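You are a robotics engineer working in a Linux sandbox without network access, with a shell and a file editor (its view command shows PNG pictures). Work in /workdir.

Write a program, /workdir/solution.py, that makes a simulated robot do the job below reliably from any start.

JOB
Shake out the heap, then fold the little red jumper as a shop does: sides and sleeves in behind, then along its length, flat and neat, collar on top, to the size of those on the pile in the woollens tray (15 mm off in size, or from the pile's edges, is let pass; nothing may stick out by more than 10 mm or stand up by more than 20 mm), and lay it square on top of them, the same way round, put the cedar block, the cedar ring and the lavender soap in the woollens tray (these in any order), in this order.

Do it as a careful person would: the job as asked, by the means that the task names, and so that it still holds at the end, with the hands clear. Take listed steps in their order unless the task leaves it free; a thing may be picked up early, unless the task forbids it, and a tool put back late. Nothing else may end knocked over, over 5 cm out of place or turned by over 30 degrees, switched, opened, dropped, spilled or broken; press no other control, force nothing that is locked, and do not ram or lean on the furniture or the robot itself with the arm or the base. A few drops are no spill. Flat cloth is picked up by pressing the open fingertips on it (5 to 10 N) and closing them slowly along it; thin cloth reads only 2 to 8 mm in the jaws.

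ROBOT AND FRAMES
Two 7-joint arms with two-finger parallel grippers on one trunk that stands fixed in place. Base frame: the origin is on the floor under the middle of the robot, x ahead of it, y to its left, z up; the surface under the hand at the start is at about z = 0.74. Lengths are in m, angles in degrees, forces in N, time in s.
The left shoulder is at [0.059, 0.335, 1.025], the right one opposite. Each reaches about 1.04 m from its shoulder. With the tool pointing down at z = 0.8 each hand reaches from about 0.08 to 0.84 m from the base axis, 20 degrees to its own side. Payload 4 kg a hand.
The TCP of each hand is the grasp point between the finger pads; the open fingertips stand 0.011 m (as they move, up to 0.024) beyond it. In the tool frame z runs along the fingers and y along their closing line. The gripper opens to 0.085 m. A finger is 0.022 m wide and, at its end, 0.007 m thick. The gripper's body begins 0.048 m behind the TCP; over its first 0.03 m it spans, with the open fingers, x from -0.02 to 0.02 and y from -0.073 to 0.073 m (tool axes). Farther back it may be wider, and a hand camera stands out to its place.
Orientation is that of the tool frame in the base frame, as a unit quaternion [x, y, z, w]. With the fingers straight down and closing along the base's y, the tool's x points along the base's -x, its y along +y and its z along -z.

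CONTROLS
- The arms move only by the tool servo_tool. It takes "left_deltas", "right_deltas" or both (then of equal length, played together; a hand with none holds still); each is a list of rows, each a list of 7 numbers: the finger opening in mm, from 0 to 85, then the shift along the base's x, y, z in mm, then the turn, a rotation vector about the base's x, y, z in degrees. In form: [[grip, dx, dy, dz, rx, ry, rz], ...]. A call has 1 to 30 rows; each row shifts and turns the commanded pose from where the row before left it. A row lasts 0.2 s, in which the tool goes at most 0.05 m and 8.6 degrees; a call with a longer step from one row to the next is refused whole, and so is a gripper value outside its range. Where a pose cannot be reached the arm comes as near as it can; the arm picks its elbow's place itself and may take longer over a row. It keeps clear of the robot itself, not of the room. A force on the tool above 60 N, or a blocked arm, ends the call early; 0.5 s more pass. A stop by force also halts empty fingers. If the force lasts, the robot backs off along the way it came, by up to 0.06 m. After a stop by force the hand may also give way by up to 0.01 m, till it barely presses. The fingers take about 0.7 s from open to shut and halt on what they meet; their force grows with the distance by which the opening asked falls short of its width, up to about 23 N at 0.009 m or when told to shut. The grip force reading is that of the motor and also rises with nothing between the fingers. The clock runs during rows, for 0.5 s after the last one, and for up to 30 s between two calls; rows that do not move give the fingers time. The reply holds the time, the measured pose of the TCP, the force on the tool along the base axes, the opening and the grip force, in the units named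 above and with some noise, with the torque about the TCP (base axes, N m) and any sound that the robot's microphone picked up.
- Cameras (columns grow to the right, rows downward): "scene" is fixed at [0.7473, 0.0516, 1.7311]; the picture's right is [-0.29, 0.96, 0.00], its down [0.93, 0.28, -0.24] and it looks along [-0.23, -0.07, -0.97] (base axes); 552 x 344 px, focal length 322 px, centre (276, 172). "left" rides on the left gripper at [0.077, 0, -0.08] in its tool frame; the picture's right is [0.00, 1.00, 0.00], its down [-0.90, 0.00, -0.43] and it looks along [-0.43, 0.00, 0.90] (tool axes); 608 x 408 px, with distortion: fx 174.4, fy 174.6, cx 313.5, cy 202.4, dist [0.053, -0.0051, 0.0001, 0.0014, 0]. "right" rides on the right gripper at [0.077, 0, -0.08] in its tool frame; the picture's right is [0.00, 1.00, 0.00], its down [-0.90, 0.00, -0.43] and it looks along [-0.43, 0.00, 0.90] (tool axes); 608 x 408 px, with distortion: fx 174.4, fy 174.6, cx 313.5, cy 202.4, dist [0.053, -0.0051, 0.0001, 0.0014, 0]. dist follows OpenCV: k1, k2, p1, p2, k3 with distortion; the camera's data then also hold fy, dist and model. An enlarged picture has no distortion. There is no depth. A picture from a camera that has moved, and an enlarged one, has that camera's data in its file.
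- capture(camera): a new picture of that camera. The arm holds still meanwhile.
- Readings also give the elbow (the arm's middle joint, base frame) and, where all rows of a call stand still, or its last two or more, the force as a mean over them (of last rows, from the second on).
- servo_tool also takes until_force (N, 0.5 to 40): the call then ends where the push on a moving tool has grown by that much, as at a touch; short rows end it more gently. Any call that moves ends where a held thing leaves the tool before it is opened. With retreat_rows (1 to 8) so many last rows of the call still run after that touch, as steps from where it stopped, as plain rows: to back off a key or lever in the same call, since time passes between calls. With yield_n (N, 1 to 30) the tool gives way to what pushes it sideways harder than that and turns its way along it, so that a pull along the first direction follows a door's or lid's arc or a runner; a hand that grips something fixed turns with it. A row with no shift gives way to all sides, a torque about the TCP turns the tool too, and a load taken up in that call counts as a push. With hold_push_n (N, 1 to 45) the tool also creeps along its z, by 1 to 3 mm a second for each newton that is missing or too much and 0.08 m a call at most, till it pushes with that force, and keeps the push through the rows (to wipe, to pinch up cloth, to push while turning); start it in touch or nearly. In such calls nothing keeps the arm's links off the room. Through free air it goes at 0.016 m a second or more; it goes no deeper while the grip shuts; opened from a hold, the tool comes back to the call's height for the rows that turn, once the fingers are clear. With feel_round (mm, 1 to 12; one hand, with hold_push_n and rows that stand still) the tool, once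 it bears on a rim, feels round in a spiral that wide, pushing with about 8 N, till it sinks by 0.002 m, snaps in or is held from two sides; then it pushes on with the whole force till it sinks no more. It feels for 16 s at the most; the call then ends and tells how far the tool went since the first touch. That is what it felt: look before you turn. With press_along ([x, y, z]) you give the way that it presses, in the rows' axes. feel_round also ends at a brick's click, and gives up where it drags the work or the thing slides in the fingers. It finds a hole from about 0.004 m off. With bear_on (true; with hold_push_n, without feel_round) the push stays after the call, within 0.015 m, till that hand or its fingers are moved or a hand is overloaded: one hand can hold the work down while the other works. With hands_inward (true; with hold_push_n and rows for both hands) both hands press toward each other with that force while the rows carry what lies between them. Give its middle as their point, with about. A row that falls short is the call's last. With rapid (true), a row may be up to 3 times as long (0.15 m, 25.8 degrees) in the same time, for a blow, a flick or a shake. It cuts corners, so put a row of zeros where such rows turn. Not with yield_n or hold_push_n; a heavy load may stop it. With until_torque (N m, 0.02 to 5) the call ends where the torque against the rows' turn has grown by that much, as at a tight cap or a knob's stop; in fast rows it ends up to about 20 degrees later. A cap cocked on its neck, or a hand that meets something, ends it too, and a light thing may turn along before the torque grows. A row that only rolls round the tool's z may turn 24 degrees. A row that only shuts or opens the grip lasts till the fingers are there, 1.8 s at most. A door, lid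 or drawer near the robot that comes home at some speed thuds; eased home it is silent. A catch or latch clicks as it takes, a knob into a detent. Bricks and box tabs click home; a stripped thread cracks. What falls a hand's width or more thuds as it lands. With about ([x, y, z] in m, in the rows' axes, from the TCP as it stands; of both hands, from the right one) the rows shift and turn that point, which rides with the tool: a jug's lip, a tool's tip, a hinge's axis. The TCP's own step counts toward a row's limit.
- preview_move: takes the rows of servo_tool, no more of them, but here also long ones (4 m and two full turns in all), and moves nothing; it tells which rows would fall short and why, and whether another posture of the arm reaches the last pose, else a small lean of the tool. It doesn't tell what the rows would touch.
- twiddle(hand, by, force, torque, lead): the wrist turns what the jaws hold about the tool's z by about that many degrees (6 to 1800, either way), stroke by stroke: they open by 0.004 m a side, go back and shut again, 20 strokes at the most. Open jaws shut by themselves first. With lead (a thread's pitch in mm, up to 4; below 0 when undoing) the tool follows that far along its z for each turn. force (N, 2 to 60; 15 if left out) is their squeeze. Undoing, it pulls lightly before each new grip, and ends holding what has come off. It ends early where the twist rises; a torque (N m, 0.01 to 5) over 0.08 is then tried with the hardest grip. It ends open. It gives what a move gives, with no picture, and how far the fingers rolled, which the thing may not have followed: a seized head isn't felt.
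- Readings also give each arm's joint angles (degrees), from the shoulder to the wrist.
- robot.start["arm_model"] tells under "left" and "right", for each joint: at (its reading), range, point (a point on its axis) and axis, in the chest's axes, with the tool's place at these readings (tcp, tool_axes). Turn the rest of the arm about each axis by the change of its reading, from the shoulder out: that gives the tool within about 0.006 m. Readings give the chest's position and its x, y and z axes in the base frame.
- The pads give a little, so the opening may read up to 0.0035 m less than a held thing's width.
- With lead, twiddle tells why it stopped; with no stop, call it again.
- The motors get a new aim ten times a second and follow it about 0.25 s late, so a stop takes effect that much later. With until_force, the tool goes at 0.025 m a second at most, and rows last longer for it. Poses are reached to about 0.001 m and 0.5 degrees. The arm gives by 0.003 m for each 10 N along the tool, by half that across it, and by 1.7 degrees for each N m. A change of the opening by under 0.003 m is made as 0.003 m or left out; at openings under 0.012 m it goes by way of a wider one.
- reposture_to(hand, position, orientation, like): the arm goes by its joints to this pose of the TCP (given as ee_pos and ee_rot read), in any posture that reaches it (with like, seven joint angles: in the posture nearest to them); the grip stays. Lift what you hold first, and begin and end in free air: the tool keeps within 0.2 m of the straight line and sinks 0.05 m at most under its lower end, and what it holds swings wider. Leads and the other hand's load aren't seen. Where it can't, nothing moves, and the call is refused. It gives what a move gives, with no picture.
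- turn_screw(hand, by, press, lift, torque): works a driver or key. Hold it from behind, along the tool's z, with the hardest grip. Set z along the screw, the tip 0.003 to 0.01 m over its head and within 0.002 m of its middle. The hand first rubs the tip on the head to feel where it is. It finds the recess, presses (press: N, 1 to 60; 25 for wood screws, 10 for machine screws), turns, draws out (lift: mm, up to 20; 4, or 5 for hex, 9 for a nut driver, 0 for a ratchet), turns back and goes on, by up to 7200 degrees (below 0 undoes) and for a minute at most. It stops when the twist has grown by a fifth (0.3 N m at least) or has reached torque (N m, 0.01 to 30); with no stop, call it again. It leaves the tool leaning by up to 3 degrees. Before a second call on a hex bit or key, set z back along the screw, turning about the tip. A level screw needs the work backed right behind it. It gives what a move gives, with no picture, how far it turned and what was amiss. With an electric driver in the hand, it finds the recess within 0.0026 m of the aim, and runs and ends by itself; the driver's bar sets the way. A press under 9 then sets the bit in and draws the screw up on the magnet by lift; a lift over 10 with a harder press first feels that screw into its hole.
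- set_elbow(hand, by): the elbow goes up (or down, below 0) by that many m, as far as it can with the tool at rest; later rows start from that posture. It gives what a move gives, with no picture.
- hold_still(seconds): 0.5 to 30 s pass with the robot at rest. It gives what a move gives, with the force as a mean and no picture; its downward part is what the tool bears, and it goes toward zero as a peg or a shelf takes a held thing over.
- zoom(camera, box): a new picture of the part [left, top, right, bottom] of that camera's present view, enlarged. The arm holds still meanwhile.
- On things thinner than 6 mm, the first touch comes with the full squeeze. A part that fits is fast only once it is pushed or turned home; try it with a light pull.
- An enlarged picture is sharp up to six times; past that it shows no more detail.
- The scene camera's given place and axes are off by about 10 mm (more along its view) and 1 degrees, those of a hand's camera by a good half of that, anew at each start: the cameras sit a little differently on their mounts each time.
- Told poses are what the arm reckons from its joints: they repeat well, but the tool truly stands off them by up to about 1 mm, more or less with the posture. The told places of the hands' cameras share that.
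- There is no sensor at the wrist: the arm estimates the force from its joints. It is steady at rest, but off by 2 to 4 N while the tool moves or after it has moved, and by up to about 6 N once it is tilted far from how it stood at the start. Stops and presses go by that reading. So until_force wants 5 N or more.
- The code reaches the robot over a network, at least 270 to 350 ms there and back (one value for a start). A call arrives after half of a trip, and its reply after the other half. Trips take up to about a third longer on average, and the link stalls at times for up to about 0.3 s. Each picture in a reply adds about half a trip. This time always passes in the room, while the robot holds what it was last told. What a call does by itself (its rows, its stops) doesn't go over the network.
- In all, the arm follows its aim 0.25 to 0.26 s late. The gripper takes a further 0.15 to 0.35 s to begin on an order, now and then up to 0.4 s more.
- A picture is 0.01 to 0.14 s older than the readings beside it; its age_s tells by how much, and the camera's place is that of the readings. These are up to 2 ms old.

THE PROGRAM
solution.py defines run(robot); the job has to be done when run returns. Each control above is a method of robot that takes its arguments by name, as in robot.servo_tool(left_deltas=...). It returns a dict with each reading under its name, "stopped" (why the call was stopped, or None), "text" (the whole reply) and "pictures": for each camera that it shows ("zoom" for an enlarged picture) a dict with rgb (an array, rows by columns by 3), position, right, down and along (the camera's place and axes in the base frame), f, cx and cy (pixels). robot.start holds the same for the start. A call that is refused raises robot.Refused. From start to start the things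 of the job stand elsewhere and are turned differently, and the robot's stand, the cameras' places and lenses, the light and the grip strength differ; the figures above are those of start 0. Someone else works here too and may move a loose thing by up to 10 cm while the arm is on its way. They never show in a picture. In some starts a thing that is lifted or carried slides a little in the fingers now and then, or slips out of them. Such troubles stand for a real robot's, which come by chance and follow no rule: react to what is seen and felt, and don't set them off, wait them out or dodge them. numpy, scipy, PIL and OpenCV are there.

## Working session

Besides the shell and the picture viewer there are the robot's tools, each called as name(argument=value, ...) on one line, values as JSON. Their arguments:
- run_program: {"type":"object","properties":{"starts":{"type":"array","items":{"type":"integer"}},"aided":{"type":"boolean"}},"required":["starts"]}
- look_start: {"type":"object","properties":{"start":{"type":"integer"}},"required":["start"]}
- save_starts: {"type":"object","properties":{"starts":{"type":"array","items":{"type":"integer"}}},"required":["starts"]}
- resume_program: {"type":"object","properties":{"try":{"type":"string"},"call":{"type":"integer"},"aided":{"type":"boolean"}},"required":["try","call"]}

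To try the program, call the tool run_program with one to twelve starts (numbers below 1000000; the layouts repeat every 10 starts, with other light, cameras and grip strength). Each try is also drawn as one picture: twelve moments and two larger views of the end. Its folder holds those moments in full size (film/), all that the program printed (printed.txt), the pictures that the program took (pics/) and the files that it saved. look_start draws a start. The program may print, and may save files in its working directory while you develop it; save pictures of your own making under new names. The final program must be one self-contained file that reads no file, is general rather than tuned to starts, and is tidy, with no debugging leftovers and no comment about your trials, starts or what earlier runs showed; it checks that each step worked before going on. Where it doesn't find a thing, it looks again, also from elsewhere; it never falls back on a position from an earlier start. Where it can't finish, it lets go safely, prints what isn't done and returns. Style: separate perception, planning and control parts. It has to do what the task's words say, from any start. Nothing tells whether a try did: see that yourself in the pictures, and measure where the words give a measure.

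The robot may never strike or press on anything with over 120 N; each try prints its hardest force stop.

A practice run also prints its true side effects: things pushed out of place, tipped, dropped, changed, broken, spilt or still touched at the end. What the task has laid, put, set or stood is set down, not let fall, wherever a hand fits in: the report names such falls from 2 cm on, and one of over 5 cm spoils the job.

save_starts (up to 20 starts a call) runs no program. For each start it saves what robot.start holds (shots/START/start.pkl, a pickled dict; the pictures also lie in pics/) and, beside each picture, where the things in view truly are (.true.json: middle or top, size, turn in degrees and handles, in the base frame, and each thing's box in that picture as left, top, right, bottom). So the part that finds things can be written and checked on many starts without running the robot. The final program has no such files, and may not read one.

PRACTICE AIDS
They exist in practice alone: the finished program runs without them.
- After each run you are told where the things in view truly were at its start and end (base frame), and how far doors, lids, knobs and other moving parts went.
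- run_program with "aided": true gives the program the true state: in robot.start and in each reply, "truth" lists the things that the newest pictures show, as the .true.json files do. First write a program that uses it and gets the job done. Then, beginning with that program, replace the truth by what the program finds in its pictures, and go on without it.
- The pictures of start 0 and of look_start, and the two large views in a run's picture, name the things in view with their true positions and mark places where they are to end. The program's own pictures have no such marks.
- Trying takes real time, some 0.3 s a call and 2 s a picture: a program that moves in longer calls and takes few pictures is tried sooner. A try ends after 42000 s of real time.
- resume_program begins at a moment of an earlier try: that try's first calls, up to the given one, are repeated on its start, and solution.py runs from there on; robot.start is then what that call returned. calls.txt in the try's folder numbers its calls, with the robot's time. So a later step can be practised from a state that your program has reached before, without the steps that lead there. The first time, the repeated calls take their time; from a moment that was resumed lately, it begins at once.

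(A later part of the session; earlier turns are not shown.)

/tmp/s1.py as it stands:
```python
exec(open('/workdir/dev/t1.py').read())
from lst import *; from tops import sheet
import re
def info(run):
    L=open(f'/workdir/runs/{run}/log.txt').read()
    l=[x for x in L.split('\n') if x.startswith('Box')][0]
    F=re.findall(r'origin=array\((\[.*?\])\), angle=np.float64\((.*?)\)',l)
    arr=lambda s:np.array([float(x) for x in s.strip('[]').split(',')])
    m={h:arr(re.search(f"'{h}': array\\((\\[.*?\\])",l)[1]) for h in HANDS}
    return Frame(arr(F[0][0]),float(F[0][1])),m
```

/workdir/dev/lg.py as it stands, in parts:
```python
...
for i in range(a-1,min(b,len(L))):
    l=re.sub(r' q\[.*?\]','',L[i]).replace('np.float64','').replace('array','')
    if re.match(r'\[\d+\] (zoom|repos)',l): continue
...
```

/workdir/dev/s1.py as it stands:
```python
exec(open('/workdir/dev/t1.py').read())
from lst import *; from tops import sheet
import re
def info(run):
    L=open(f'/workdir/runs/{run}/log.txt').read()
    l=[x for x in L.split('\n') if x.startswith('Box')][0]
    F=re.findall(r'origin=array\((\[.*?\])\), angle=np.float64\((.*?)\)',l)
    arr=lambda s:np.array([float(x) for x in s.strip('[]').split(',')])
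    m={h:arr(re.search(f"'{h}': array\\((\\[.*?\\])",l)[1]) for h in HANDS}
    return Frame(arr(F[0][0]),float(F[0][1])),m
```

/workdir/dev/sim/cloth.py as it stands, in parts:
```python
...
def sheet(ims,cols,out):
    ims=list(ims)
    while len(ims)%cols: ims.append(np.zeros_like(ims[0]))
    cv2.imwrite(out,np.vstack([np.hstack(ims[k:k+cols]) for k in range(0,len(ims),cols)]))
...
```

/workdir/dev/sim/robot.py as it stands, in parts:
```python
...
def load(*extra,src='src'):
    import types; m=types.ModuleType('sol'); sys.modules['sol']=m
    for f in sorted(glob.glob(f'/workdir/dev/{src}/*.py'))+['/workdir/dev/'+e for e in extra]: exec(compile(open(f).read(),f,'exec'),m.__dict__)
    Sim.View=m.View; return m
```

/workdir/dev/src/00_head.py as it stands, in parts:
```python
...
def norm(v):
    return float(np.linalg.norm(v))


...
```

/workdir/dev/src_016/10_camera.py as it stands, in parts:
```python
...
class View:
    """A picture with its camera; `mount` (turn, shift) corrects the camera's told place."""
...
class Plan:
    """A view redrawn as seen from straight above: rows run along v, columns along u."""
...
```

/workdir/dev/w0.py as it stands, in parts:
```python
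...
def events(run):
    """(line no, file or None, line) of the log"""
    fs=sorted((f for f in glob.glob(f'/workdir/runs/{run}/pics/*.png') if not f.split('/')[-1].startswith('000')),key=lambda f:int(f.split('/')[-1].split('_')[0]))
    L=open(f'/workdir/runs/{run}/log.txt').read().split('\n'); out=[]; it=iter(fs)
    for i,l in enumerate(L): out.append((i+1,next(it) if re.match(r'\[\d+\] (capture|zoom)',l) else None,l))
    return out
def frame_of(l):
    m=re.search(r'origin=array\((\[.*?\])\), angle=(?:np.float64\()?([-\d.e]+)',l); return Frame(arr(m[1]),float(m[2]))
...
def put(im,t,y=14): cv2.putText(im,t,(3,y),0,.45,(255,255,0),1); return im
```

View /tmp/b.png

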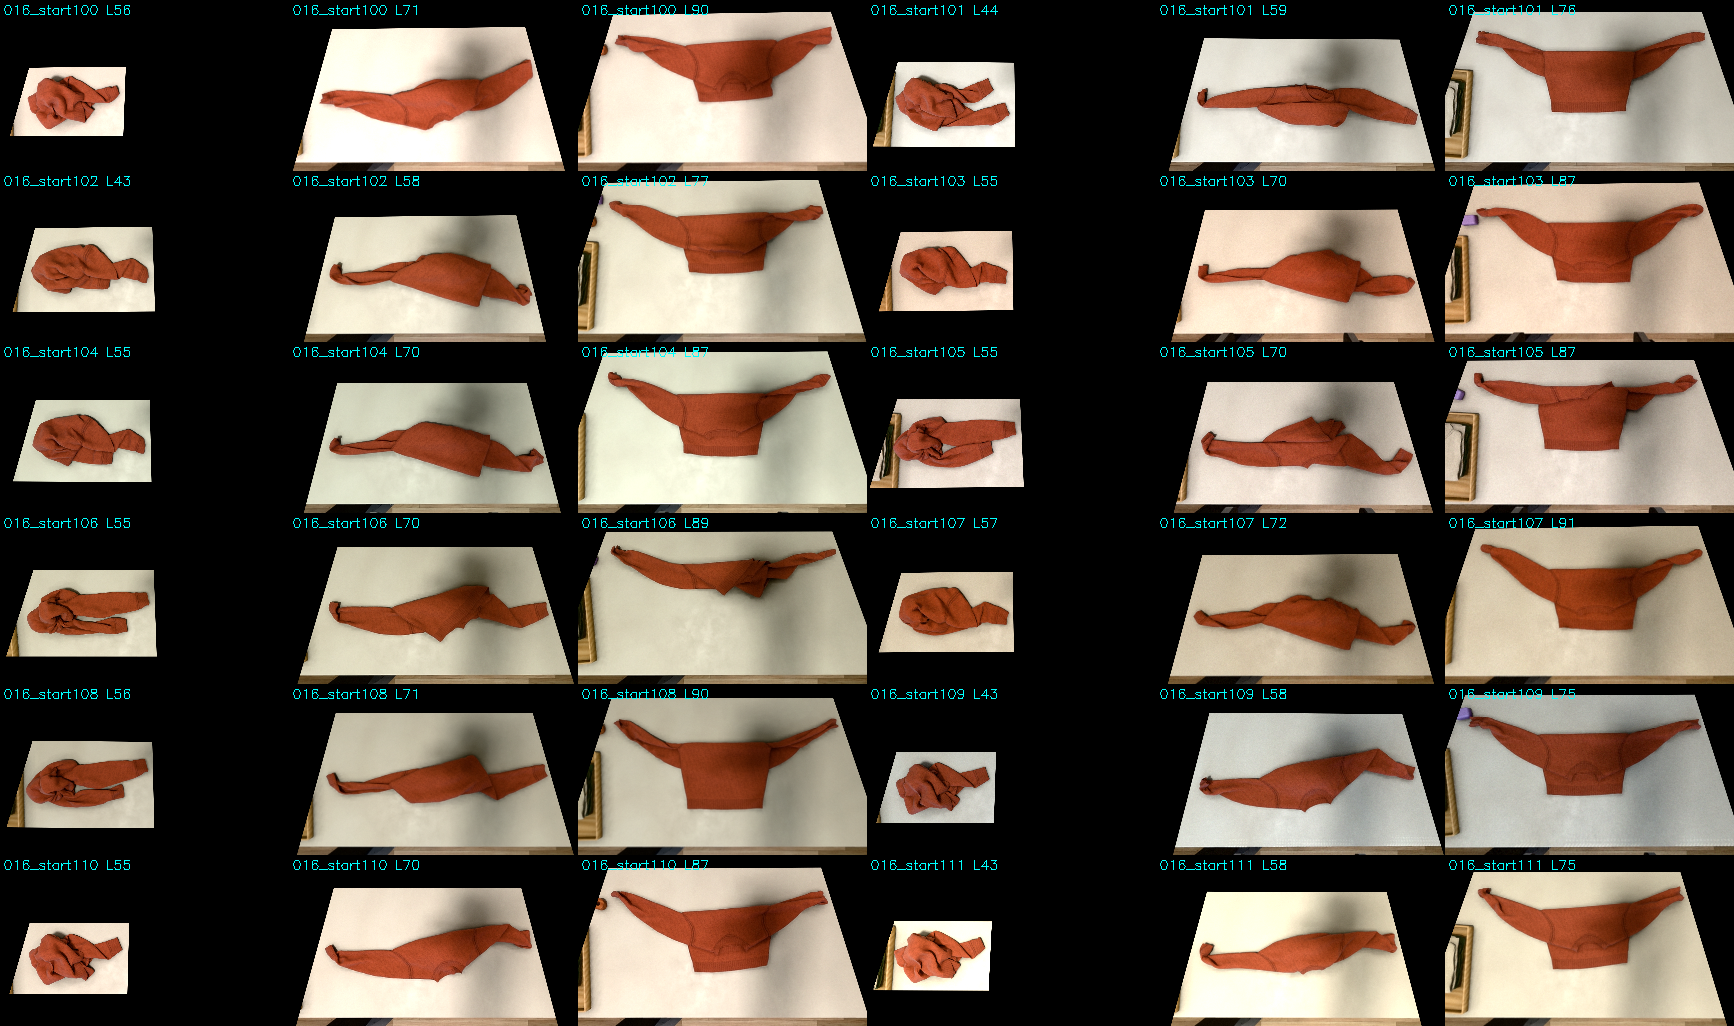

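View /tmp/a.png

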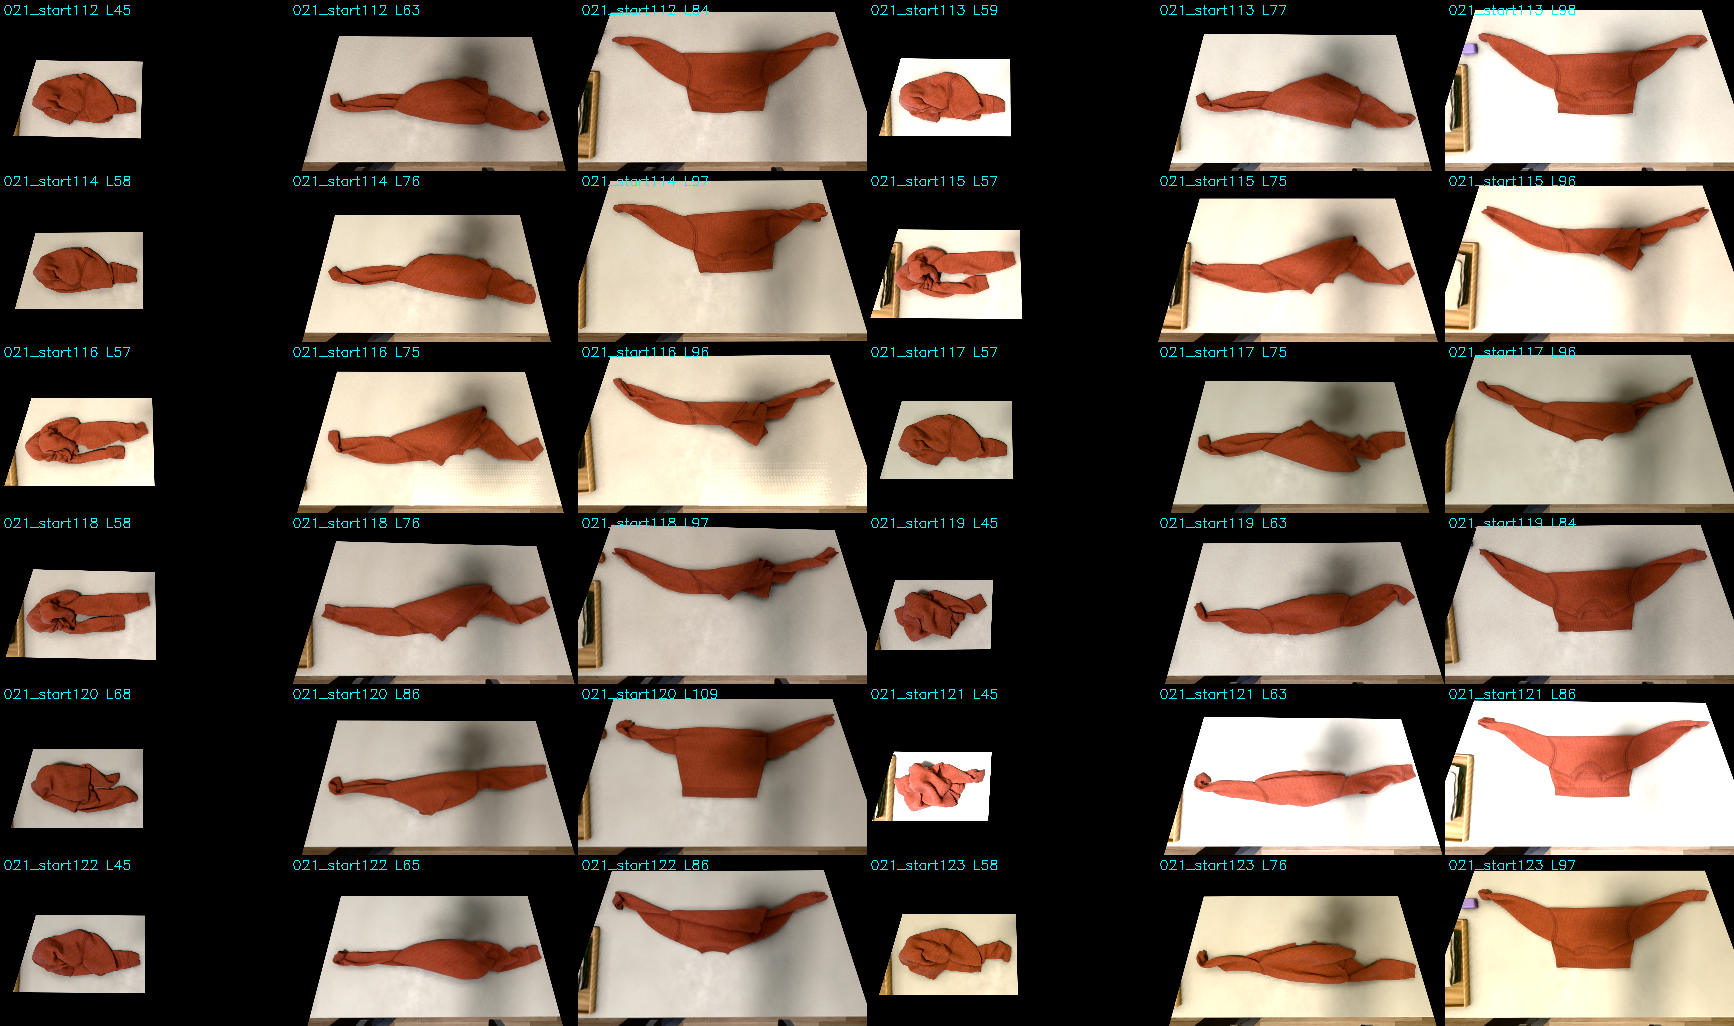

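```bash
cd /workdir/runs; sed -n 44,90p 016_start107/log.txt | cut -c1-210 | sed -E 's/ F\[[^]]*\]//g; s/ q\[[^]]*\]//g'; echo; sed -n 44,98p 021_start117/log.txt | cut -c1-260 | sed -E 's/ F\[[^]]*\]//g; s/ q\[[^]]*\]//g'; cd ../dev; diff src_016/35_paths.py src/35_paths.py; diff src_016/50_control.py src/50_control.py
```

```text
ROUND 0
[40] repos n0 13s t=90.8 R[0.43,-0.4,1.12] w84.7
[41] capture right T [[0.377,-0.37,0.742],[0.375,-0.301,0.743],[0.463,-0.256,0.753],[0.527,-0.364,0.745]] [0.486, -0.276, 0.742] 0.2 0.81
[42] servo n5r 7s t=93.8 R[0.477,-0.323,0.849] w84.7
[43] servo n3 44s t=95.3 R[0.477,-0.324,0.786] w84.7
[44] servo n1 410s t=99.0 R[0.477,-0.324,0.786] w10.1
[45] servo n9r 291s t=101.8 R[0.46,-0.723,1.315] w9.5
[46] servo n9r 374s t=105.4 R[0.46,-0.723,1.315] w9.1
[47] servo n9r 286s t=108.8 R[0.458,-0.248,0.844] w9.1
[48] servo n9r 235s t=112.8 R[0.458,-0.195,0.92] w84.7
[49] repos n0 17s t=119.6 R[0.42,-0.5,1.12] w84.7
[50] capture right T [[0.422,-0.493,0.744],[0.437,-0.411,0.744],[0.446,-0.182,0.741],[0.504,-0.355,0.745]] [0.492, -0.25, 0.742] 0.26 0.824
[51] zoom right
strand End(xy=array([ 0.465, -0.152]), angle=88.21740528456641) End(xy=array([ 0.448, -0.476]), angle=-102.84173471204295) False
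[52] capture right T [[0.422,-0.493,0.744],[0.437,-0.411,0.744],[0.446,-0.182,0.741],[0.504,-0.355,0.745]] [0.492, -0.25, 0.742] 0.26 0.824
[53] zoom right
strand End(xy=array([ 0.465, -0.152]), angle=88.13638596647125) End(xy=array([ 0.447, -0.476]), angle=-102.90123585337992) False
[54] servo n5r 8s t=125.0 R[0.447,-0.476,0.853] w70.0
[55] capture right T [[0.422,-0.493,0.744],[0.437,-0.411,0.744],[0.446,-0.182,0.741],[0.504,-0.355,0.745]] [0.492, -0.25, 0.742] 0.26 0.824
[56] servo n12 120s t=129.8 R[0.447,-0.477,0.764] w3.8
[57] servo n8r 160s t=133.0 R[0.453,-0.814,1.353] w3.8
[58] servo n8r 144s t=136.4 R[0.453,-0.927,1.517] w3.8
[59] servo n8r 125s t=139.1 R[0.455,-0.508,1.103] w3.8
[60] servo n7r 134s t=142.4 R[0.457,-0.194,0.791] w70.3
[61] servo n7 6s t=144.8 R[0.457,-0.194,0.922] w85.1
[62] repos n0 17s t=151.4 R[0.42,-0.5,1.12] w85.1
[63] capture right T [[0.469,-0.169,0.748],[0.433,-0.871,0.746],[0.447,-0.685,0.741],[0.483,-0.399,0.745]] [0.453, -0.55, 0.741] 0.46 0.778
[64] zoom right
strand End(xy=array([ 0.444, -0.171]), angle=75.78515358622272) End(xy=array([ 0.412, -0.877]), angle=-62.49526252870911) True
[65] capture right T [[0.469,-0.169,0.748],[0.433,-0.871,0.746],[0.447,-0.685,0.741],[0.483,-0.399,0.745]] [0.453, -0.55, 0.741] 0.46 0.778
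[66] zoom right
strand End(xy=array([ 0.444, -0.171]), angle=76.10968625729527) End(xy=array([ 0.411, -0.876]), angle=-62.52480088433996) True
[67] servo n6r 10s t=157.9 L[0.444,-0.167,0.855] w69.6 R[0.412,-0.876,0.852] w69.6
[68] capture left T [[0.469,-0.169,0.748],[0.433,-0.871,0.746],[0.447,-0.685,0.741],[0.483,-0.399,0.745]] [0.453, -0.55, 0.741] 0.46 0.778
[69] capture right T [[0.469,-0.169,0.748],[0.433,-0.871,0.746],[0.447,-0.685,0.741],[0.483,-0.399,0.745]] [0.453, -0.55, 0.741] 0.46 0.778
[70] servo n12 35s t=162.3 L[0.444,-0.168,0.763] w52.8 R[0.412,-0.877,0.761] w49.7
     text: stopped in row 7 (left hand): the held thing left the tool; the commanded pose is now the measured one
[71] servo n2 152s t=165.3 L[0.444,-0.168,0.766] w3.8 R[0.412,-0.878,0.764] w3.8
[72] servo n10r 246s t=168.9 L[0.392,-0.16,1.175] w3.8 R[0.391,-0.882,1.172] w3.8
[73] servo n10r 236s t=172.4 L[0.283,-0.159,1.149] w3.8 R[0.282,-0.884,1.146] w3.8
[74] servo n10 242s t=176.0 L[0.592,-0.156,0.859] w3.8 R[0.59,-0.885,0.855] w3.8
[75] servo n10 212s t=180.4 L[0.647,-0.156,0.926] w85.1 R[0.644,-0.885,0.922] w85.1
[76] servo n5r 7s t=182.6 L[0.399,0.3,1.049] w85.1
[77] repos n0 8s t=185.2 L[0.4,0.3,1.049] w85.1
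[78] repos n0 21s t=192.7 R[0.42,-0.5,1.12] w85.1
[79] capture right T [[0.678,-0.158,0.742],[0.675,-0.869,0.746],[0.521,-0.689,0.744],[0.506,-0.366,0.745]] [0.465, -0.53, 0.746] 0.63 0.765
[80] zoom right

[41] capture right T [[0.377,-0.37,0.742],[0.375,-0.301,0.743],[0.463,-0.256,0.753],[0.527,-0.364,0.745]] [0.486, -0.276, 0.742] 0.2 0.81
[42] servo n5r 6s t=96.9 R[0.477,-0.323,0.849] w84.9
[43] servo n3 17s t=98.4 R[0.477,-0.323,0.786] w84.9
[44] servo n5 66s t=100.2 R[0.478,-0.323,0.787] w29.5
[45] servo n6r 145s t=102.4 R[0.466,-0.589,1.172] w9.6
[46] servo n6r 144s t=105.1 R[0.459,-0.723,1.314] w9.6
[47] servo n6r 148s t=107.7 R[0.46,-0.723,1.315] w9.6
[48] servo n6r 126s t=109.9 R[0.458,-0.406,1.0] w9.6
[49] servo n6r 159s t=112.8 R[0.457,-0.194,0.791] w70.1
[50] servo n6 74s t=115.6 R[0.458,-0.194,0.92] w85.3
[51] repos n0 19s t=123.4 R[0.42,-0.5,1.12] w85.3
[52] capture right T [[0.42,-0.494,0.742],[0.414,-0.406,0.741],[0.44,-0.186,0.742],[0.518,-0.354,0.747]] [0.495, -0.251, 0.742] 0.26 0.82
[53] zoom right
strand End(xy=array([ 0.461, -0.151]), angle=91.16040129922506) End(xy=array([ 0.435, -0.474]), angle=-95.9601518966382) False
[54] capture right T [[0.42,-0.494,0.742],[0.414,-0.406,0.741],[0.44,-0.186,0.742],[0.518,-0.354,0.747]] [0.495, -0.251, 0.742] 0.26 0.82
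[55] zoom right
strand End(xy=array([ 0.463, -0.151]), angle=90.10085063989953) End(xy=array([ 0.435, -0.474]), angle=-96.07127513879175) False
[56] servo n5r 8s t=128.9 R[0.434,-0.474,0.853] w69.8
[57] capture right T [[0.42,-0.494,0.742],[0.414,-0.406,0.741],[0.44,-0.186,0.742],[0.518,-0.354,0.747]] [0.495, -0.251, 0.742] 0.26 0.82
[58] servo n5 6s t=131.4 R[0.435,-0.473,0.756] w70.7
[59] servo n6 85s t=134.3 R[0.437,-0.474,0.764] w3.7
[60] servo n6r 94s t=136.5 R[0.444,-0.7,1.19] w3.7
[61] servo n6r 85s t=138.7 R[0.454,-0.926,1.427] w3.7
[62] servo n6r 100s t=141.0 R[0.454,-0.823,1.413] w3.7
[63] servo n5r 83s t=143.3 R[0.455,-0.561,1.154] w3.7
[64] servo n5r 107s t=145.8 R[0.458,-0.3,0.895] w3.7
[65] servo n5r 87s t=149.5 R[0.458,-0.194,0.791] w70.4
[66] servo n5 5s t=151.5 R[0.458,-0.193,0.922] w85.3
[67] repos n0 13s t=158.4 R[0.42,-0.5,1.12] w85.3
[68] capture right T [[0.479,-0.195,0.751],[0.489,-0.86,0.746],[0.469,-0.692,0.748],[0.476,-0.407,0.743]] [0.475, -0.539, 0.742] 0.44 0.776
[69] zoom right
strand End(xy=array([ 0.455, -0.183]), angle=70.21839984632734) End(xy=array([ 0.467, -0.845]), angle=-82.44129745278234) True
[70] capture right T [[0.479,-0.195,0.751],[0.489,-0.86,0.746],[0.469,-0.692,0.748],[0.476,-0.407,0.743]] [0.475, -0.539, 0.742] 0.44 0.776
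[71] zoom right
strand End(xy=array([ 0.456, -0.183]), angle=70.0376052805164) End(xy=array([ 0.467, -0.845]), angle=-82.42949104742193) True
[72] servo n6r 7s t=164.8 L[0.456,-0.18,0.854] w70.4 R[0.467,-0.845,0.852] w69.1
[73] capture left T [[0.479,-0.195,0.751],[0.489,-0.86,0.746],[0.469,-0.692,0.748],[0.476,-0.407,0.743]] [0.475, -0.539, 0.742] 0.44 0.776
[74] capture right T [[0.479,-0.195,0.751],[0.489,-0.86,0.746],[0.469,-0.692,0.748],[0.476,-0.407,0.743]] [0.475, -0.539, 0.742] 0.44 0.776
[75] servo n5 13s t=168.0 L[0.457,-0.18,0.758] w70.7 R[0.468,-0.844,0.756] w70.1
[76] servo n6 62s t=170.7 L[0.456,-0.178,0.766] w5.6 R[0.466,-0.846,0.764] w3.7
[77] servo n6r 142s t=173.7 L[0.392,-0.159,1.175] w5.3 R[0.392,-0.84,1.174] w3.7
[78] servo n6r 176s t=177.3 L[0.392,-0.158,1.075] w5.3 R[0.392,-0.843,1.075] w3.7
[79] servo n6r 113s t=180.4 L[0.281,-0.16,1.175] w5.3 R[0.281,-0.841,1.175] w3.7
[80] servo n6 104s t=183.2 L[0.441,-0.158,1.013] w5.3 R[0.44,-0.844,1.014] w3.7
[81] servo n5 71s t=185.1 L[0.592,-0.156,0.86] w5.3 R[0.589,-0.845,0.86] w3.7
[82] servo n5 75s t=188.5 L[0.646,-0.156,0.796] w49.9 R[0.645,-0.843,0.795] w49.9
[83] servo n5 4s t=190.4 L[0.646,-0.155,0.926] w85.3 R[0.644,-0.844,0.925] w85.3
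[84] servo n5r 5s t=192.7 L[0.398,0.299,1.049] w85.3
[85] repos n0 5s t=195.1 L[0.4,0.3,1.05] w85.3
[86] repos n0 16s t=202.5 R[0.42,-0.5,1.121] w85.3
[87] capture right T [[0.659,-0.15,0.757],[0.668,-0.844,0.744],[0.526,-0.665,0.741],[0.51,-0.346,0.741]] [0.469, -0.507, 0.742] 0.41 0.779
[88] zoom right
strand End(xy=array([ 0.646, -0.147]), angle=70.15532628766452) End(xy=array([ 0.66 , -0.844]), angle=-52.666118741489434) True
[89] capture right T [[0.659,-0.15,0.757],[0.668,-0.844,0.744],[0.526,-0.665,0.741],[0.51,-0.346,0.741]] [0.469, -0.507, 0.742] 0.41 0.779
[90] zoom right
7c7
< HEM_NEAR, HEM_FAR = Frame(np.array([0.305, -0.325]), -8), Frame(np.array([0.68, -0.39]), 180)
---
> HEM_NEAR, HEM_FAR = Frame(np.array([0.315, -0.325]), -8), Frame(np.array([0.68, -0.39]), 180)
53c53
<         xy = hem.frame.world([0, 0.003]) + SIDE[hand] * (hem.width / 2 - 0.014) * heading(line)
---
>         xy = hem.frame.world([0, 0.003]) + SIDE[hand] * (hem.width / 2 - 0.017) * heading(line)
60c60
<     hold = replace(hold, span=HEM_WIDTH - 0.024)
---
>     hold = replace(hold, span=HEM_WIDTH - 0.030)
77,78c77,78
<     opening = [Step(over(width, -0.002, min(width + 11, 55))) for width in (3, 13, 24, 35, 46, 55)]
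<     return [Step(over(0, 0.012, 0), 0.055), Step(over(0, -0.002, 0), SLOW), *opening,
---
>     opening = [Step(over(width, -0.004, min(width + 11, 55))) for width in (3, 13, 24, 35, 46, 55)]
>     return [Step(over(0, 0.012, 0), 0.055), Step(over(0, -0.003, 0), SLOW), *opening,
114c114
<     the other sleeve is laid first, the other side over that, and the chest on top."""
---
>     the other sleeve is laid first, a little hemward, the other side over that, and the chest on top."""
121d120
<     sleeve_shift: float = 0.03          # how far toward the hem the sleeve is laid
136c135
<         angle, middle = (-22, [0.47, -0.33]) if side > 0 else (60, [0.46, -0.38])
---
>         angle, middle, hemward = (-22, [0.47, -0.33], 0.03) if side > 0 else (60, [0.46, -0.38], 0.015)
156c155
<                 *[Step(at(between(part), (start, start), [0.53] * 2, part * self.sleeve_shift), 0.07)
---
>                 *[Step(at(between(part), (start, start), [0.53] * 2, part * hemward), 0.07)
160,161c159,160
<         lay = [at(goal, (start, start), (0.49, 0.49 - drop / 2), self.sleeve_shift),
<                at(goal, (out, out), (self.sleeve_turn, self.sleeve_turn - drop / 2), self.sleeve_shift),
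---
>         lay = [at(goal, (start, start), (0.49, 0.49 - drop / 2), hemward),
>                at(goal, (out, out), (self.sleeve_turn, self.sleeve_turn - drop / 2), hemward),
13a14
>         self.rows_a_call = 6
20,22d20
<     def time(self):
<         return self.reply["time_s"]
< 
56,57c54,55
<     def move(self, *steps, touching=False, longest=13, **options):
<         """Plays the steps in calls of `longest` rows at most. Returns None if all went through, else why they ended."""
---
>     def move(self, *steps, touching=False, **options):
>         """Plays the steps in short calls, each checked. Returns None if all went through, else why they ended."""
62c60
<         calls = np.array_split(np.arange(1, len(track)), -(-(len(track) - 1) // longest))
---
>         calls = np.array_split(np.arange(1, len(track)), -(-(len(track) - 1) // self.rows_a_call))
68a67,75
>     @contextmanager
>     def stepwise(self):
>         """Shorter calls still, while the hands work on many layers."""
>         usual, self.rows_a_call = self.rows_a_call, 4
>         try:
>             yield
>         finally:
>             self.rows_a_call = usual
> 
82,83c89,91
<         if self.move(*pinch_steps(pinches)[1], touching=True):
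<             self.move(pause(pinches, 1, 0), pause(pinches, 1), touching=True)
---
>         _, descent, closing = pinch_steps(pinches)
>         if self.move(*descent, touching=True) or self.move(*closing, touching=True):
>             self.move(*shut({hand: self.aim[hand] for hand in pinches}), touching=True)
```

```bash
cd /workdir/runs; for r in 015_start* 016_start* 021_start*; do grep -H -n -E "^strip" $r/log.txt | awk 'NR%2==1' | sed -E 's/Frame\(origin=array//; s/np.float64//g; s/\/log.txt//; s/angle=\(?([-0-9]+)\.[0-9]+\)?/\1/' | sed -E "s/'sides': \[\[[^]]*\], \[[^]]*\]\], //" | cut -c1-230; done; grep -h -E "^variant|^VAR|shift" 016_start*/log.txt | head -30; cat ../dev/e8.py 2>/dev/null | head -40
```

```text
015_start0:153:strip ([ 0.384, -0.543]), 59) {'chest': [85, 85], 'neck': [-8, 350], 'ext': [-92, 87, -1, 361], 'ang': (-2.9)} []
015_start0:393:strip ([ 0.312, -0.248]), -21) {'chest': [90, 91], 'neck': [2, 352], 'ext': [-92, 99, -5, 363], 'ang': (-1.5)} []
015_start1:139:strip ([ 0.38 , -0.542]), 58) {'chest': [90, 90], 'neck': [4, 347], 'ext': [-96, 92, -10, 358], 'ang': (0.9)} []
015_start1:386:strip ([ 0.379, -0.542]), 57) {'chest': [86, 85], 'neck': [7, 350], 'ext': [-93, 87, -9, 365], 'ang': (5.9)} []
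015_start10:183:strip ([ 0.375, -0.548]), 56) {'chest': [90, 88], 'neck': [3, 342], 'ext': [-102, 103, -2, 356], 'ang': (2.7)} ['something sticks out of the strip']
015_start10:377:strip ([ 0.386, -0.539]), 59) {'chest': [86, 85], 'neck': [5, 341], 'ext': [-93, 87, -7, 354], 'ang': (5.1)} ['the strip is rucked up']
015_start11:160:strip ([ 0.379, -0.541]), 57) {'chest': [87, 87], 'neck': [10, 344], 'ext': [-93, 89, -7, 360], 'ang': (7.9)} ['the strip is rucked up']
015_start2:132:strip ([ 0.31 , -0.251]), -20) {'chest': [83, 83], 'neck': [0, 352], 'ext': [-84, 86, -3, 363], 'ang': (-2.0)} []
015_start2:313:strip ([ 0.309, -0.252]), -20) {'chest': [89, 89], 'neck': [0, 354], 'ext': [-89, 95, -3, 365], 'ang': (-1.5)} []
015_start3:250:strip ([ 0.381, -0.545]), 58) {'chest': [88, 89], 'neck': [11, 347], 'ext': [-92, 90, -7, 359], 'ang': (5.0)} []
015_start4:381:strip ([ 0.377, -0.544]), 57) {'chest': [83, 82], 'neck': [2, 349], 'ext': [-90, 84, -6, 361], 'ang': (2.6)} []
015_start5:140:strip ([ 0.312, -0.253]), -20) {'chest': [85, 84], 'neck': [-1, 350], 'ext': [-86, 90, -5, 361], 'ang': (-0.8)} []
015_start5:352:strip ([ 0.38 , -0.541]), 57) {'chest': [85, 85], 'neck': [6, 344], 'ext': [-90, 88, -5, 358], 'ang': (3.7)} []
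015_start6:273:strip ([ 0.382, -0.539]), 57) {'chest': [96, 95], 'neck': [11, 347], 'ext': [-98, 99, -7, 362], 'ang': (7.0)} ["the strip's width is off"]
015_start7:194:strip ([ 0.311, -0.251]), -21) {'chest': [90, 90], 'neck': [2, 348], 'ext': [-89, 94, -3, 360], 'ang': (-2.9)} []
015_start8:143:strip ([ 0.303, -0.253]), -19) {'chest': [86, 85], 'neck': [4, 352], 'ext': [-86, 94, -2, 365], 'ang': (1.8)} []
015_start8:402:strip ([ 0.385, -0.539]), 58) {'chest': [87, 90], 'neck': [7, 347], 'ext': [-92, 95, -6, 357], 'ang': (1.8)} []
015_start9:140:strip ([ 0.379, -0.541]), 57) {'chest': [88, 88], 'neck': [9, 345], 'ext': [-93, 92, -6, 358], 'ang': (4.4)} []
016_start100:229:strip ([ 0.39 , -0.542]), 59) {'chest': [88, 88], 'neck': [6, 344], 'ext': [-94, 93, -5, 358], 'ang': (4.7)} []
016_start101:126:strip ([ 0.309, -0.251]), -21) {'chest': [90, 89], 'neck': [3, 346], 'ext': [-89, 92, -8, 359], 'ang': (1.8)} []
016_start102:146:strip ([ 0.305, -0.255]), -20) {'chest': [90, 87], 'neck': [4, 350], 'ext': [-93, 92, -4, 361], 'ang': (1.3)} []
016_start103:157:strip ([ 0.313, -0.249]), -22) {'chest': [88, 88], 'neck': [1, 346], 'ext': [-88, 94, -6, 357], 'ang': (-1.3)} []
016_start104:137:strip ([ 0.309, -0.247]), -21) {'chest': [90, 91], 'neck': [14, 350], 'ext': [-91, 97, -5, 364], 'ang': (5.4)} ['the collar is off the middle']
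016_start108:140:strip ([ 0.31 , -0.249]), -21) {'chest': [88, 88], 'neck': [2, 350], 'ext': [-88, 92, -3, 362], 'ang': (-0.5)} []
016_start110:153:strip ([ 0.383, -0.546]), 59) {'chest': [90, 91], 'neck': [2, 349], 'ext': [-97, 92, -5, 360], 'ang': (1.5)} []
016_start111:141:strip ([ 0.38 , -0.543]), 58) {'chest': [88, 91], 'neck': [3, 348], 'ext': [-96, 90, -8, 360], 'ang': (2.9)} []
021_start112:132:strip ([ 0.307, -0.254]), -19) {'chest': [87, 86], 'neck': [-3, 349], 'ext': [-86, 91, -3, 360], 'ang': (-2.9)} []
021_start113:146:strip ([ 0.308, -0.25 ]), -21) {'chest': [90, 89], 'neck': [10, 351], 'ext': [-92, 93, -2, 362], 'ang': (1.9)} []
021_start114:159:strip ([ 0.313, -0.251]), -21) {'chest': [90, 88], 'neck': [1, 350], 'ext': [-93, 95, -3, 362], 'ang': (-2.8)} []
021_start115:270:strip ([ 0.305, -0.254]), -21) {'chest': [92, 90], 'neck': [1, 349], 'ext': [-91, 97, -4, 361], 'ang': (-4.0)} []
021_start116:296:strip ([ 0.381, -0.533]), 58) {'chest': [89, 92], 'neck': [-2, 350], 'ext': [-96, 96, -2, 361], 'ang': (2.0)} []
021_start117:245:strip ([ 0.382, -0.539]), 58) {'chest': [84, 88], 'neck': [3, 348], 'ext': [-92, 96, -7, 363], 'ang': (6.2)} ['something sticks out of the strip']
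021_start118:224:strip ([ 0.38 , -0.534]), 56) {'chest': [84, 85], 'neck': [5, 343], 'ext': [-91, 99, -6, 362], 'ang': (10.2)} ["the collar isn't on top", 'the strip is rucked up', 'something sticks out of the strip']
021_start119:171:strip ([ 0.381, -0.542]), 57) {'chest': [87, 87], 'neck': [10, 347], 'ext': [-90, 90, -6, 362], 'ang': (7.6)} ['the strip is rucked up']
021_start120:171:strip ([ 0.304, -0.25 ]), -21) {'chest': [88, 85], 'neck': [-8, 338], 'ext': [-91, 90, -4, 352], 'ang': (-2.2)} ['the strip is rucked up']
021_start121:173:strip ([ 0.383, -0.53 ]), 57) {'chest': [87, 86], 'neck': [-1, 344], 'ext': [-92, 91, -4, 358], 'ang': (3.0)} []
021_start123:145:strip ([ 0.313, -0.254]), -21) {'chest': [88, 88], 'neck': [-2, 347], 'ext': [-89, 93, -3, 358], 'ang': (-1.6)} []
variant 0
J {'sleeve_shift': 0.01}
variant 7
J {'sleeve_shift': 0.03}
variant 7
J {'sleeve_shift': 0.03}
variant 1
J {'sleeve_shift': 0.03}
variant 4
J {'sleeve_shift': 0.022}
variant 7
variant 5
variant 10
variant 9
J {'sleeve_shift': 0.03}
variant 2
variant 6
J {'sleeve_shift': 0.01}
variant 1
J {'sleeve_shift': 0.02}
def variant(robot):
    return VAR.get(round(robot.start['pictures']['scene']['f'],1),0)%12
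mm=lambda x:np.round(1000*np.array(x)).astype(int).tolist()
def strip_info(b): return dict(sides=mm(b.sides([.02,.06,.12,.18,.24,.3])),chest=mm(b.chest),neck=mm(b.neck),ext=mm(b.cloth.extent(b.hem).T.ravel()),ang=round(b.collar.angle-b.hem.angle,1))
def packet_info(p):
    h=p.heights-PILE_TOP if len(p.heights) else np.zeros(1); b=p.bulge()
    return dict(edges=mm(p.edges.T.ravel()),ext=mm(p.extent.T.ravel()),size=mm(np.ptp(p.edges,axis=0)),ang=round(p.collar.angle-p.pile.frame.angle,1),n=len(h),h=mm(np.percentile(h,[50,90,99,100])),bulge=None if b is None else mm(p.pile.frame.local(b)),faults=p.faults())
_diff=Cloth.differs
def _diff2(s,o,xy):
    r=_diff(s,o,xy)
    if r: print('DIFFERS',xy)
    return r
Cloth.differs=_diff2
class Exp(Job):
    def see_body(s,laid):
        b=Job.see_body(s,laid); print('body',b.hem,b.neck,round(b.collar.angle,1),b.front_up,b.lies_flat(),b.shoulder_bare()); return b
    def see_strip(s,laid):
        b=Job.see_strip(s,laid); print('strip',b.hem,strip_info(b),b.faults(s.pile.size[0])); return b
    def see_strand(s):
        b=Job.see_strand(s); print('strand',b.left,b.right,b.cuff_to_cuff); return b
    def see_packet(s):
        p=Job.see_packet(s); print('packet',s.pile.frame,packet_info(p),s.robot.truth.get('little red jumper')); return p
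    def see_pile(s): Job.see_pile(s); print(s.pile,s.tray,s.arms.mount)
    def see_stowed(s):
        t=Job.see_stowed(s); print('stowed',[(x.name,x.xy) for x in t]); return t
    def pat(s,places):
        s.clear('right')
        for xy in places:
            s.arms.move(*pat_path(xy,s.pile.frame)); s.arms.look('left'); print('pat',mm(s.pile.frame.local(xy)))
        s.arms.move(Step(raised({'left':s.arms.aim['left']},0.1,85),BRISK))
    def side_view(s):
        a=s.arms; G=s.pile.frame
        a.go(Step({'left':Aim(np.r_[G.world([0.15,0.0]),0.90],tool(-90,55),85)},BRISK)); w=a.look('left'); a.look_closer('left',w,[above(p,z) for p in s.pile.corners(0.015) for z in (0.02,0.12)]); print('side')
        a.go(Step({'left':Aim(np.r_[G.world([0.15,0.0]),1.0],tool(-90,20),85)},BRISK)); s.clear('left')
    def flatten(s):
        s.see_packet(); f=Job.flatten(s); s.side_view(); return f
    def fold_jumper(s):
        global PAT_PLACES,PAT_TURN
        k=s.k
        for n in range(2):
```

```bash
cd /tmp; export OMP_NUM_THREADS=1; cat > v2.py <<'E'
from w0 import *
# v2.py run:line ... : strips, enlarged and contrast-stretched
ims=[]
for a in sys.argv[1:]:
    run,n=a.split(':'); run=run.replace('s','_start'); G,m=info(run); E=events(run); z=None
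    for i,f,l in E[:int(n)]:
        if f and 'zoom' in f: z=f
    l=E[int(n)-1][2]
    p=Plan(View(load(z),m['right']),frame_of(l),(-.115,.115),(-.02,.38),.01,.0009)
    g=np.log(p.rgb[...,0]+4); g=g-cv2.GaussianBlur(np.minimum(g,np.percentile(g,60)),(0,0),25)*.7; lo,hi=np.percentile(g[60:-60,50:-50],[1,99.5]); 
    im=np.clip((g-lo+.08)/(hi-lo+.12)*255,0,255).astype(np.uint8)[::-1,::-1]
    ims.append(put(np.dstack([im]*3).copy(),a))
sheet(ims,7,'/tmp/a.png')
E
python3 v2.py 016s100:229 016s110:153 016s111:141 015s0:153 015s1:139 015s4:381 015s11:160 021s116:296 021s117:245 021s118:224 021s119:171 021s121:173 021s112:132 021s120:171
```

```text
(no output)
```

View /tmp/a.png

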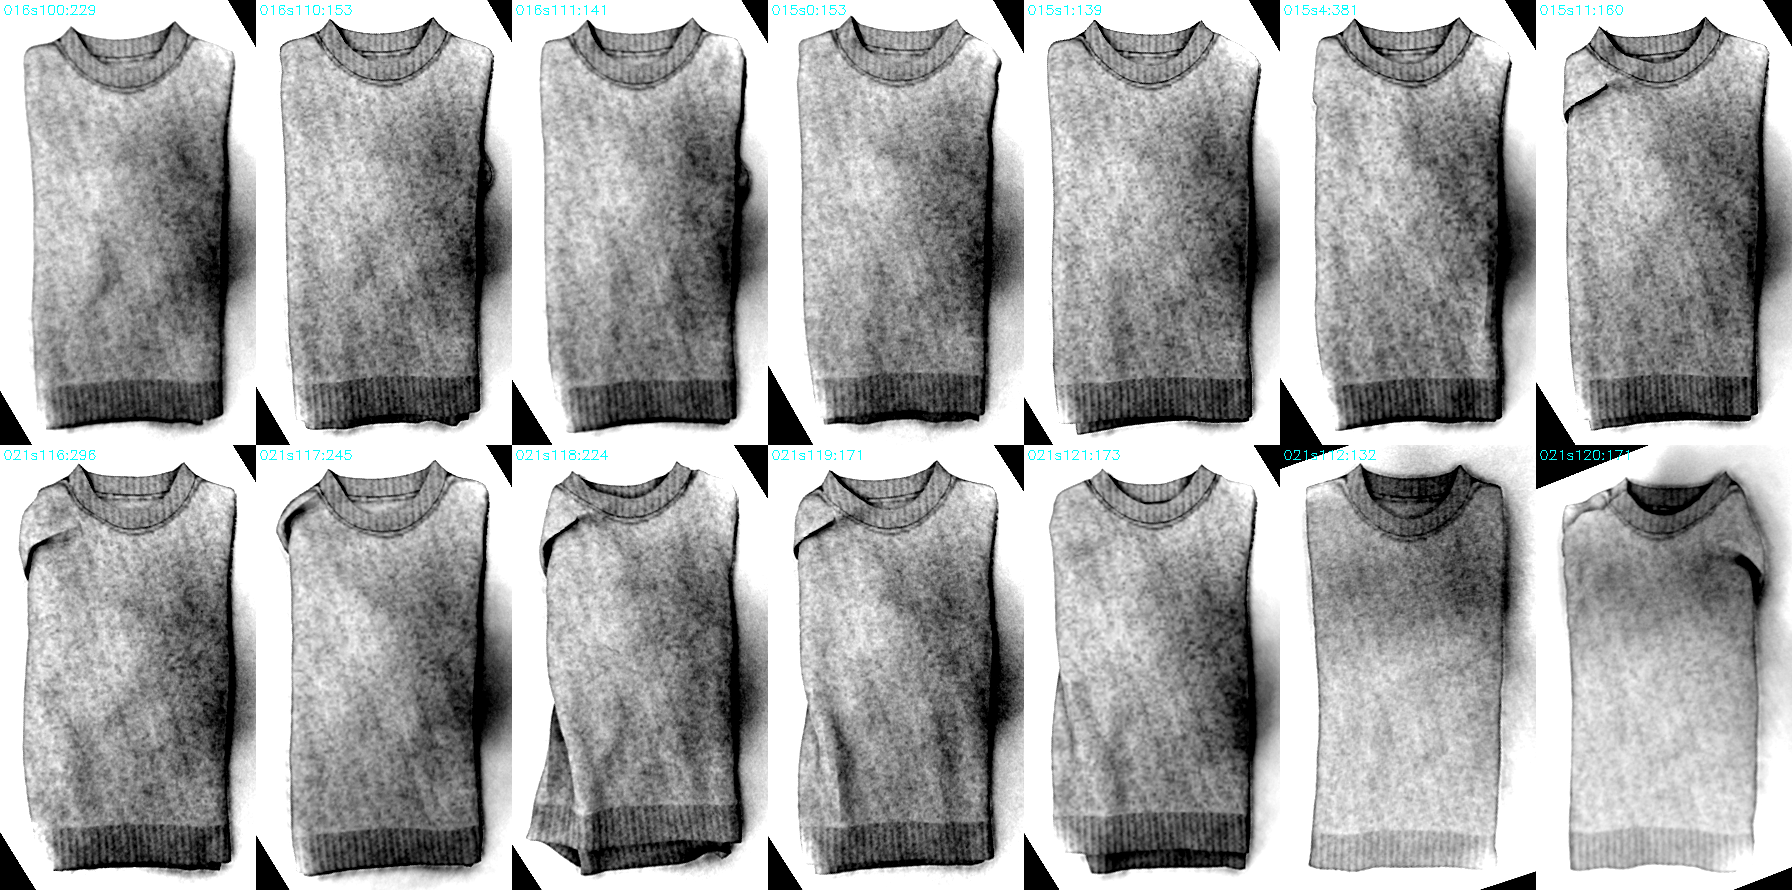

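```bash
cd /workdir/runs; f(){ sed -E 's/ F\[[^]]*\]//g; s/ q\[[^]]*\]//g' | cut -c1-130; }; sed -n 140,152p 016_start110/log.txt | f; echo; sed -n 151,170p 021_start119/log.txt | f; echo; for r in 01[2-8]_start* 021_start*; do if ! tail -1 $r/log.txt | grep -q '^real'; then echo "CUT $r: $(tail -2 $r/log.txt | f | tr '\n' '|')  sum=$(grep -oE ' [0-9]+s t=' $r/log.txt | tr -dc '0-9\n' | paste -sd+ | bc)"; fi; done; echo; grep -hoE 'n[0-9]+r? [0-9]+s t=' 01[2-8]_start*/log.txt | awk '{print $2+0, $1}' | sort -n | tail -15 | tr '\n' ';'
```

```text
[125] servo n7r 12s t=300.9 L[0.385,-0.272,0.86] w44.1 R[0.678,-0.318,0.859] w44.4
[126] capture left T [[0.249,-0.474,0.746],[0.339,-0.124,0.742],[0.42,-0.223,0.741],[0.393,-0.52,0.741]] [0.343, -0.365, 0.742] 0.
[127] capture right T [[0.249,-0.474,0.746],[0.339,-0.124,0.742],[0.42,-0.223,0.741],[0.393,-0.52,0.741]] [0.343, -0.365, 0.742] 0
[128] servo n11 174s t=306.4 L[0.388,-0.274,0.766] w3.5 R[0.682,-0.318,0.767] w3.8
[129] servo n13r 205s t=310.0 L[0.381,-0.269,1.296] w3.5 R[0.589,-0.508,1.298] w3.5
[130] servo n13r 254s t=314.1 L[0.574,-0.286,1.176] w3.5 R[0.43,-0.566,1.153] w3.2
[131] servo n13 236s t=318.3 L[0.558,-0.271,0.836] w3.5 R[0.405,-0.541,0.823] w3.2
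[132] servo n12 126s t=322.9 L[0.604,-0.294,0.916] w85.1 R[0.443,-0.563,0.915] w84.7
[133] servo n6r 11s t=326.6 L[0.4,0.301,1.05] w85.1
[134] repos n0 8s t=329.2 L[0.399,0.3,1.05] w85.1
[135] repos n0 17s t=335.2 R[0.42,-0.38,1.12] w84.7
[136] capture right T [[0.467,-0.354,0.744],[0.521,-0.403,0.756],[0.584,-0.291,0.741],[0.517,-0.256,0.741]] [0.558, -0.24, 0.742] 
[137] zoom right

[137] servo n4r 7s t=303.6 L[0.383,-0.038,0.942] w61.4 R[0.566,-0.346,0.971] w61.1
[138] servo n3r 4s t=305.7 L[0.372,-0.291,0.859] w44.4 R[0.672,-0.313,0.858] w44.0
[139] capture left T [[0.26,-0.499,0.743],[0.313,-0.144,0.741],[0.387,-0.227,0.743],[0.388,-0.523,0.741]] [0.334, -0.386, 0.742] 0
[140] capture right T [[0.26,-0.499,0.743],[0.313,-0.144,0.741],[0.387,-0.227,0.743],[0.388,-0.523,0.741]] [0.334, -0.386, 0.742] 
[141] servo n5 16s t=308.9 L[0.372,-0.292,0.764] w44.8 R[0.673,-0.312,0.764] w44.4
[142] servo n5 92s t=311.8 L[0.372,-0.292,0.766] w4.4 R[0.674,-0.312,0.766] w3.3
[143] servo n6r 81s t=313.9 L[0.359,-0.371,1.086] w4.1 R[0.675,-0.389,1.084] w3.3
[144] servo n6r 60s t=316.1 L[0.36,-0.302,1.297] w4.1 R[0.626,-0.474,1.299] w3.3
[145] servo n6r 112s t=319.4 L[0.506,-0.245,1.294] w4.1 R[0.353,-0.527,1.294] w3.7
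[146] servo n6 65s t=321.5 L[0.529,-0.26,1.229] w4.1 R[0.381,-0.541,1.207] w3.7
[147] servo n6 98s t=324.4 L[0.534,-0.26,1.069] w4.1 R[0.391,-0.542,1.038] w3.7
[148] servo n6 108s t=327.3 L[0.496,-0.232,0.913] w4.1 R[0.348,-0.509,0.882] w3.7
[149] servo n5 71s t=329.2 L[0.606,-0.29,0.787] w4.1 R[0.442,-0.562,0.784] w3.7
[150] servo n5 78s t=331.6 L[0.607,-0.29,0.798] w69.9 R[0.442,-0.563,0.797] w69.9
[151] servo n5 6s t=334.3 L[0.607,-0.29,0.915] w85.1 R[0.443,-0.562,0.914] w85.1
[152] servo n6r 6s t=337.2 L[0.399,0.3,1.048] w85.1
[153] repos n0 2s t=338.4 L[0.4,0.301,1.049] w85.1
[154] repos n0 12s t=344.3 R[0.421,-0.38,1.12] w85.1
[155] capture right T [[0.461,-0.387,0.746],[0.532,-0.38,0.756],[0.584,-0.286,0.741],[0.488,-0.28,0.75]] [0.561, -0.24, 0.742] 0.4
[156] zoom right

CUT 016_start101: [122] capture right T [[0.474,-0.245,0.749],[0.438,-0.343,0.745],[0.583,-0.394,0.741],[0.61,-0.334,0.741]] [0.637, -0.373, 0.742] |[123] servo n12 398s t=305.8 L[0.512,-0.256,0.77] w14.8 R[0.461,-0.385,0.769] w10.0|  sum=
CUT 016_start104: [133] capture right T [[0.51,-0.272,0.76],[0.483,-0.321,0.741],[0.59,-0.397,0.741],[0.619,-0.331,0.741]] [0.641, -0.369, 0.742] 0.|[134] servo n12 402s t=318.7 L[0.514,-0.258,0.77] w14.9 R[0.461,-0.387,0.769] w8.3|  sum=
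CUT 016_start108: [134] capture right T [[0.494,-0.262,0.76],[0.451,-0.323,0.749],[0.584,-0.387,0.741],[0.621,-0.327,0.741]] [0.641, -0.377, 0.742] |[135] servo n12 374s t=307.1 L[0.517,-0.258,0.77] w14.1 R[0.467,-0.387,0.77] w8.7|  sum=
CUT 016_start109: [72] capture left T [[0.655,-0.875,0.748],[0.681,-0.117,0.756],[0.521,-0.333,0.741],[0.521,-0.653,0.741]] [0.479, -0.495, 0.746] 0|[73] capture right T [[0.655,-0.875,0.748],[0.681,-0.117,0.756],[0.521,-0.333,0.741],[0.521,-0.653,0.741]] [0.479, -0.495, 0.746] |  sum=
CUT 021_start122: [165] servo n6 101s t=368.3 L[0.451,-0.152,0.766] w4.7 R[0.474,-0.868,0.764] w4.7|[166] servo n6r 137s t=370.6 L[0.391,-0.158,1.175] w4.7 R[0.39,-0.887,1.177] w4.4|  sum=

428 n1;430 n1;431 n13;433 n1;434 n1;444 n1;445 n13;451 n1;464 n1;467 n1;471 n1;477 n1;481 n2;483 n10;489 n1;bash: bc: command not found
bash: bc: command not found
bash: bc: command not found
bash: bc: command not found
bash: bc: command not found
```

```bash
cd /tmp; export OMP_NUM_THREADS=1; cat > v3.py <<'E'
from w0 import *
# v3.py RUNNO k... : hems after each lay (first body line after a hem path)
ims=[]
for a in sys.argv[1:]:
    run=a.replace('s','_start'); G,m=info(run); E=events(run); z=None; last=None; lastn=-99
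    for i,f,l in E:
        if f and 'zoom' in f: z=f
        if l.startswith('body'):
            fr=frame_of(l)
            if last is None or norm(fr.origin-last)>.004 or i-lastn>17:
                p=Plan(View(load(z),m['right']),fr,(-.17,.17),(-.02,.09),.004,.00095)
                g=np.log(p.rgb[...,0]+4); lo,hi=np.percentile(g[40:,50:-50],[1,99.5])
                im=np.clip((g-lo+.15)/(hi-lo+.25)*255,0,255).astype(np.uint8)[::-1,::-1]
                ims.append(put(np.dstack([im]*3).copy(),f'{a}:{i} {np.round(fr.origin,3)}'))
            last=fr.origin; lastn=i
sheet(ims,5,'/tmp/a.png')
E
python3 v3.py 016s100 016s101 016s102 016s103 016s104 016s105 016s107 016s108 016s110 016s111 021s112 021s113 021s114 021s115 021s116 021s117 021s118 021s119 021s120 021s121 021s123
```

```text
(no output)
```

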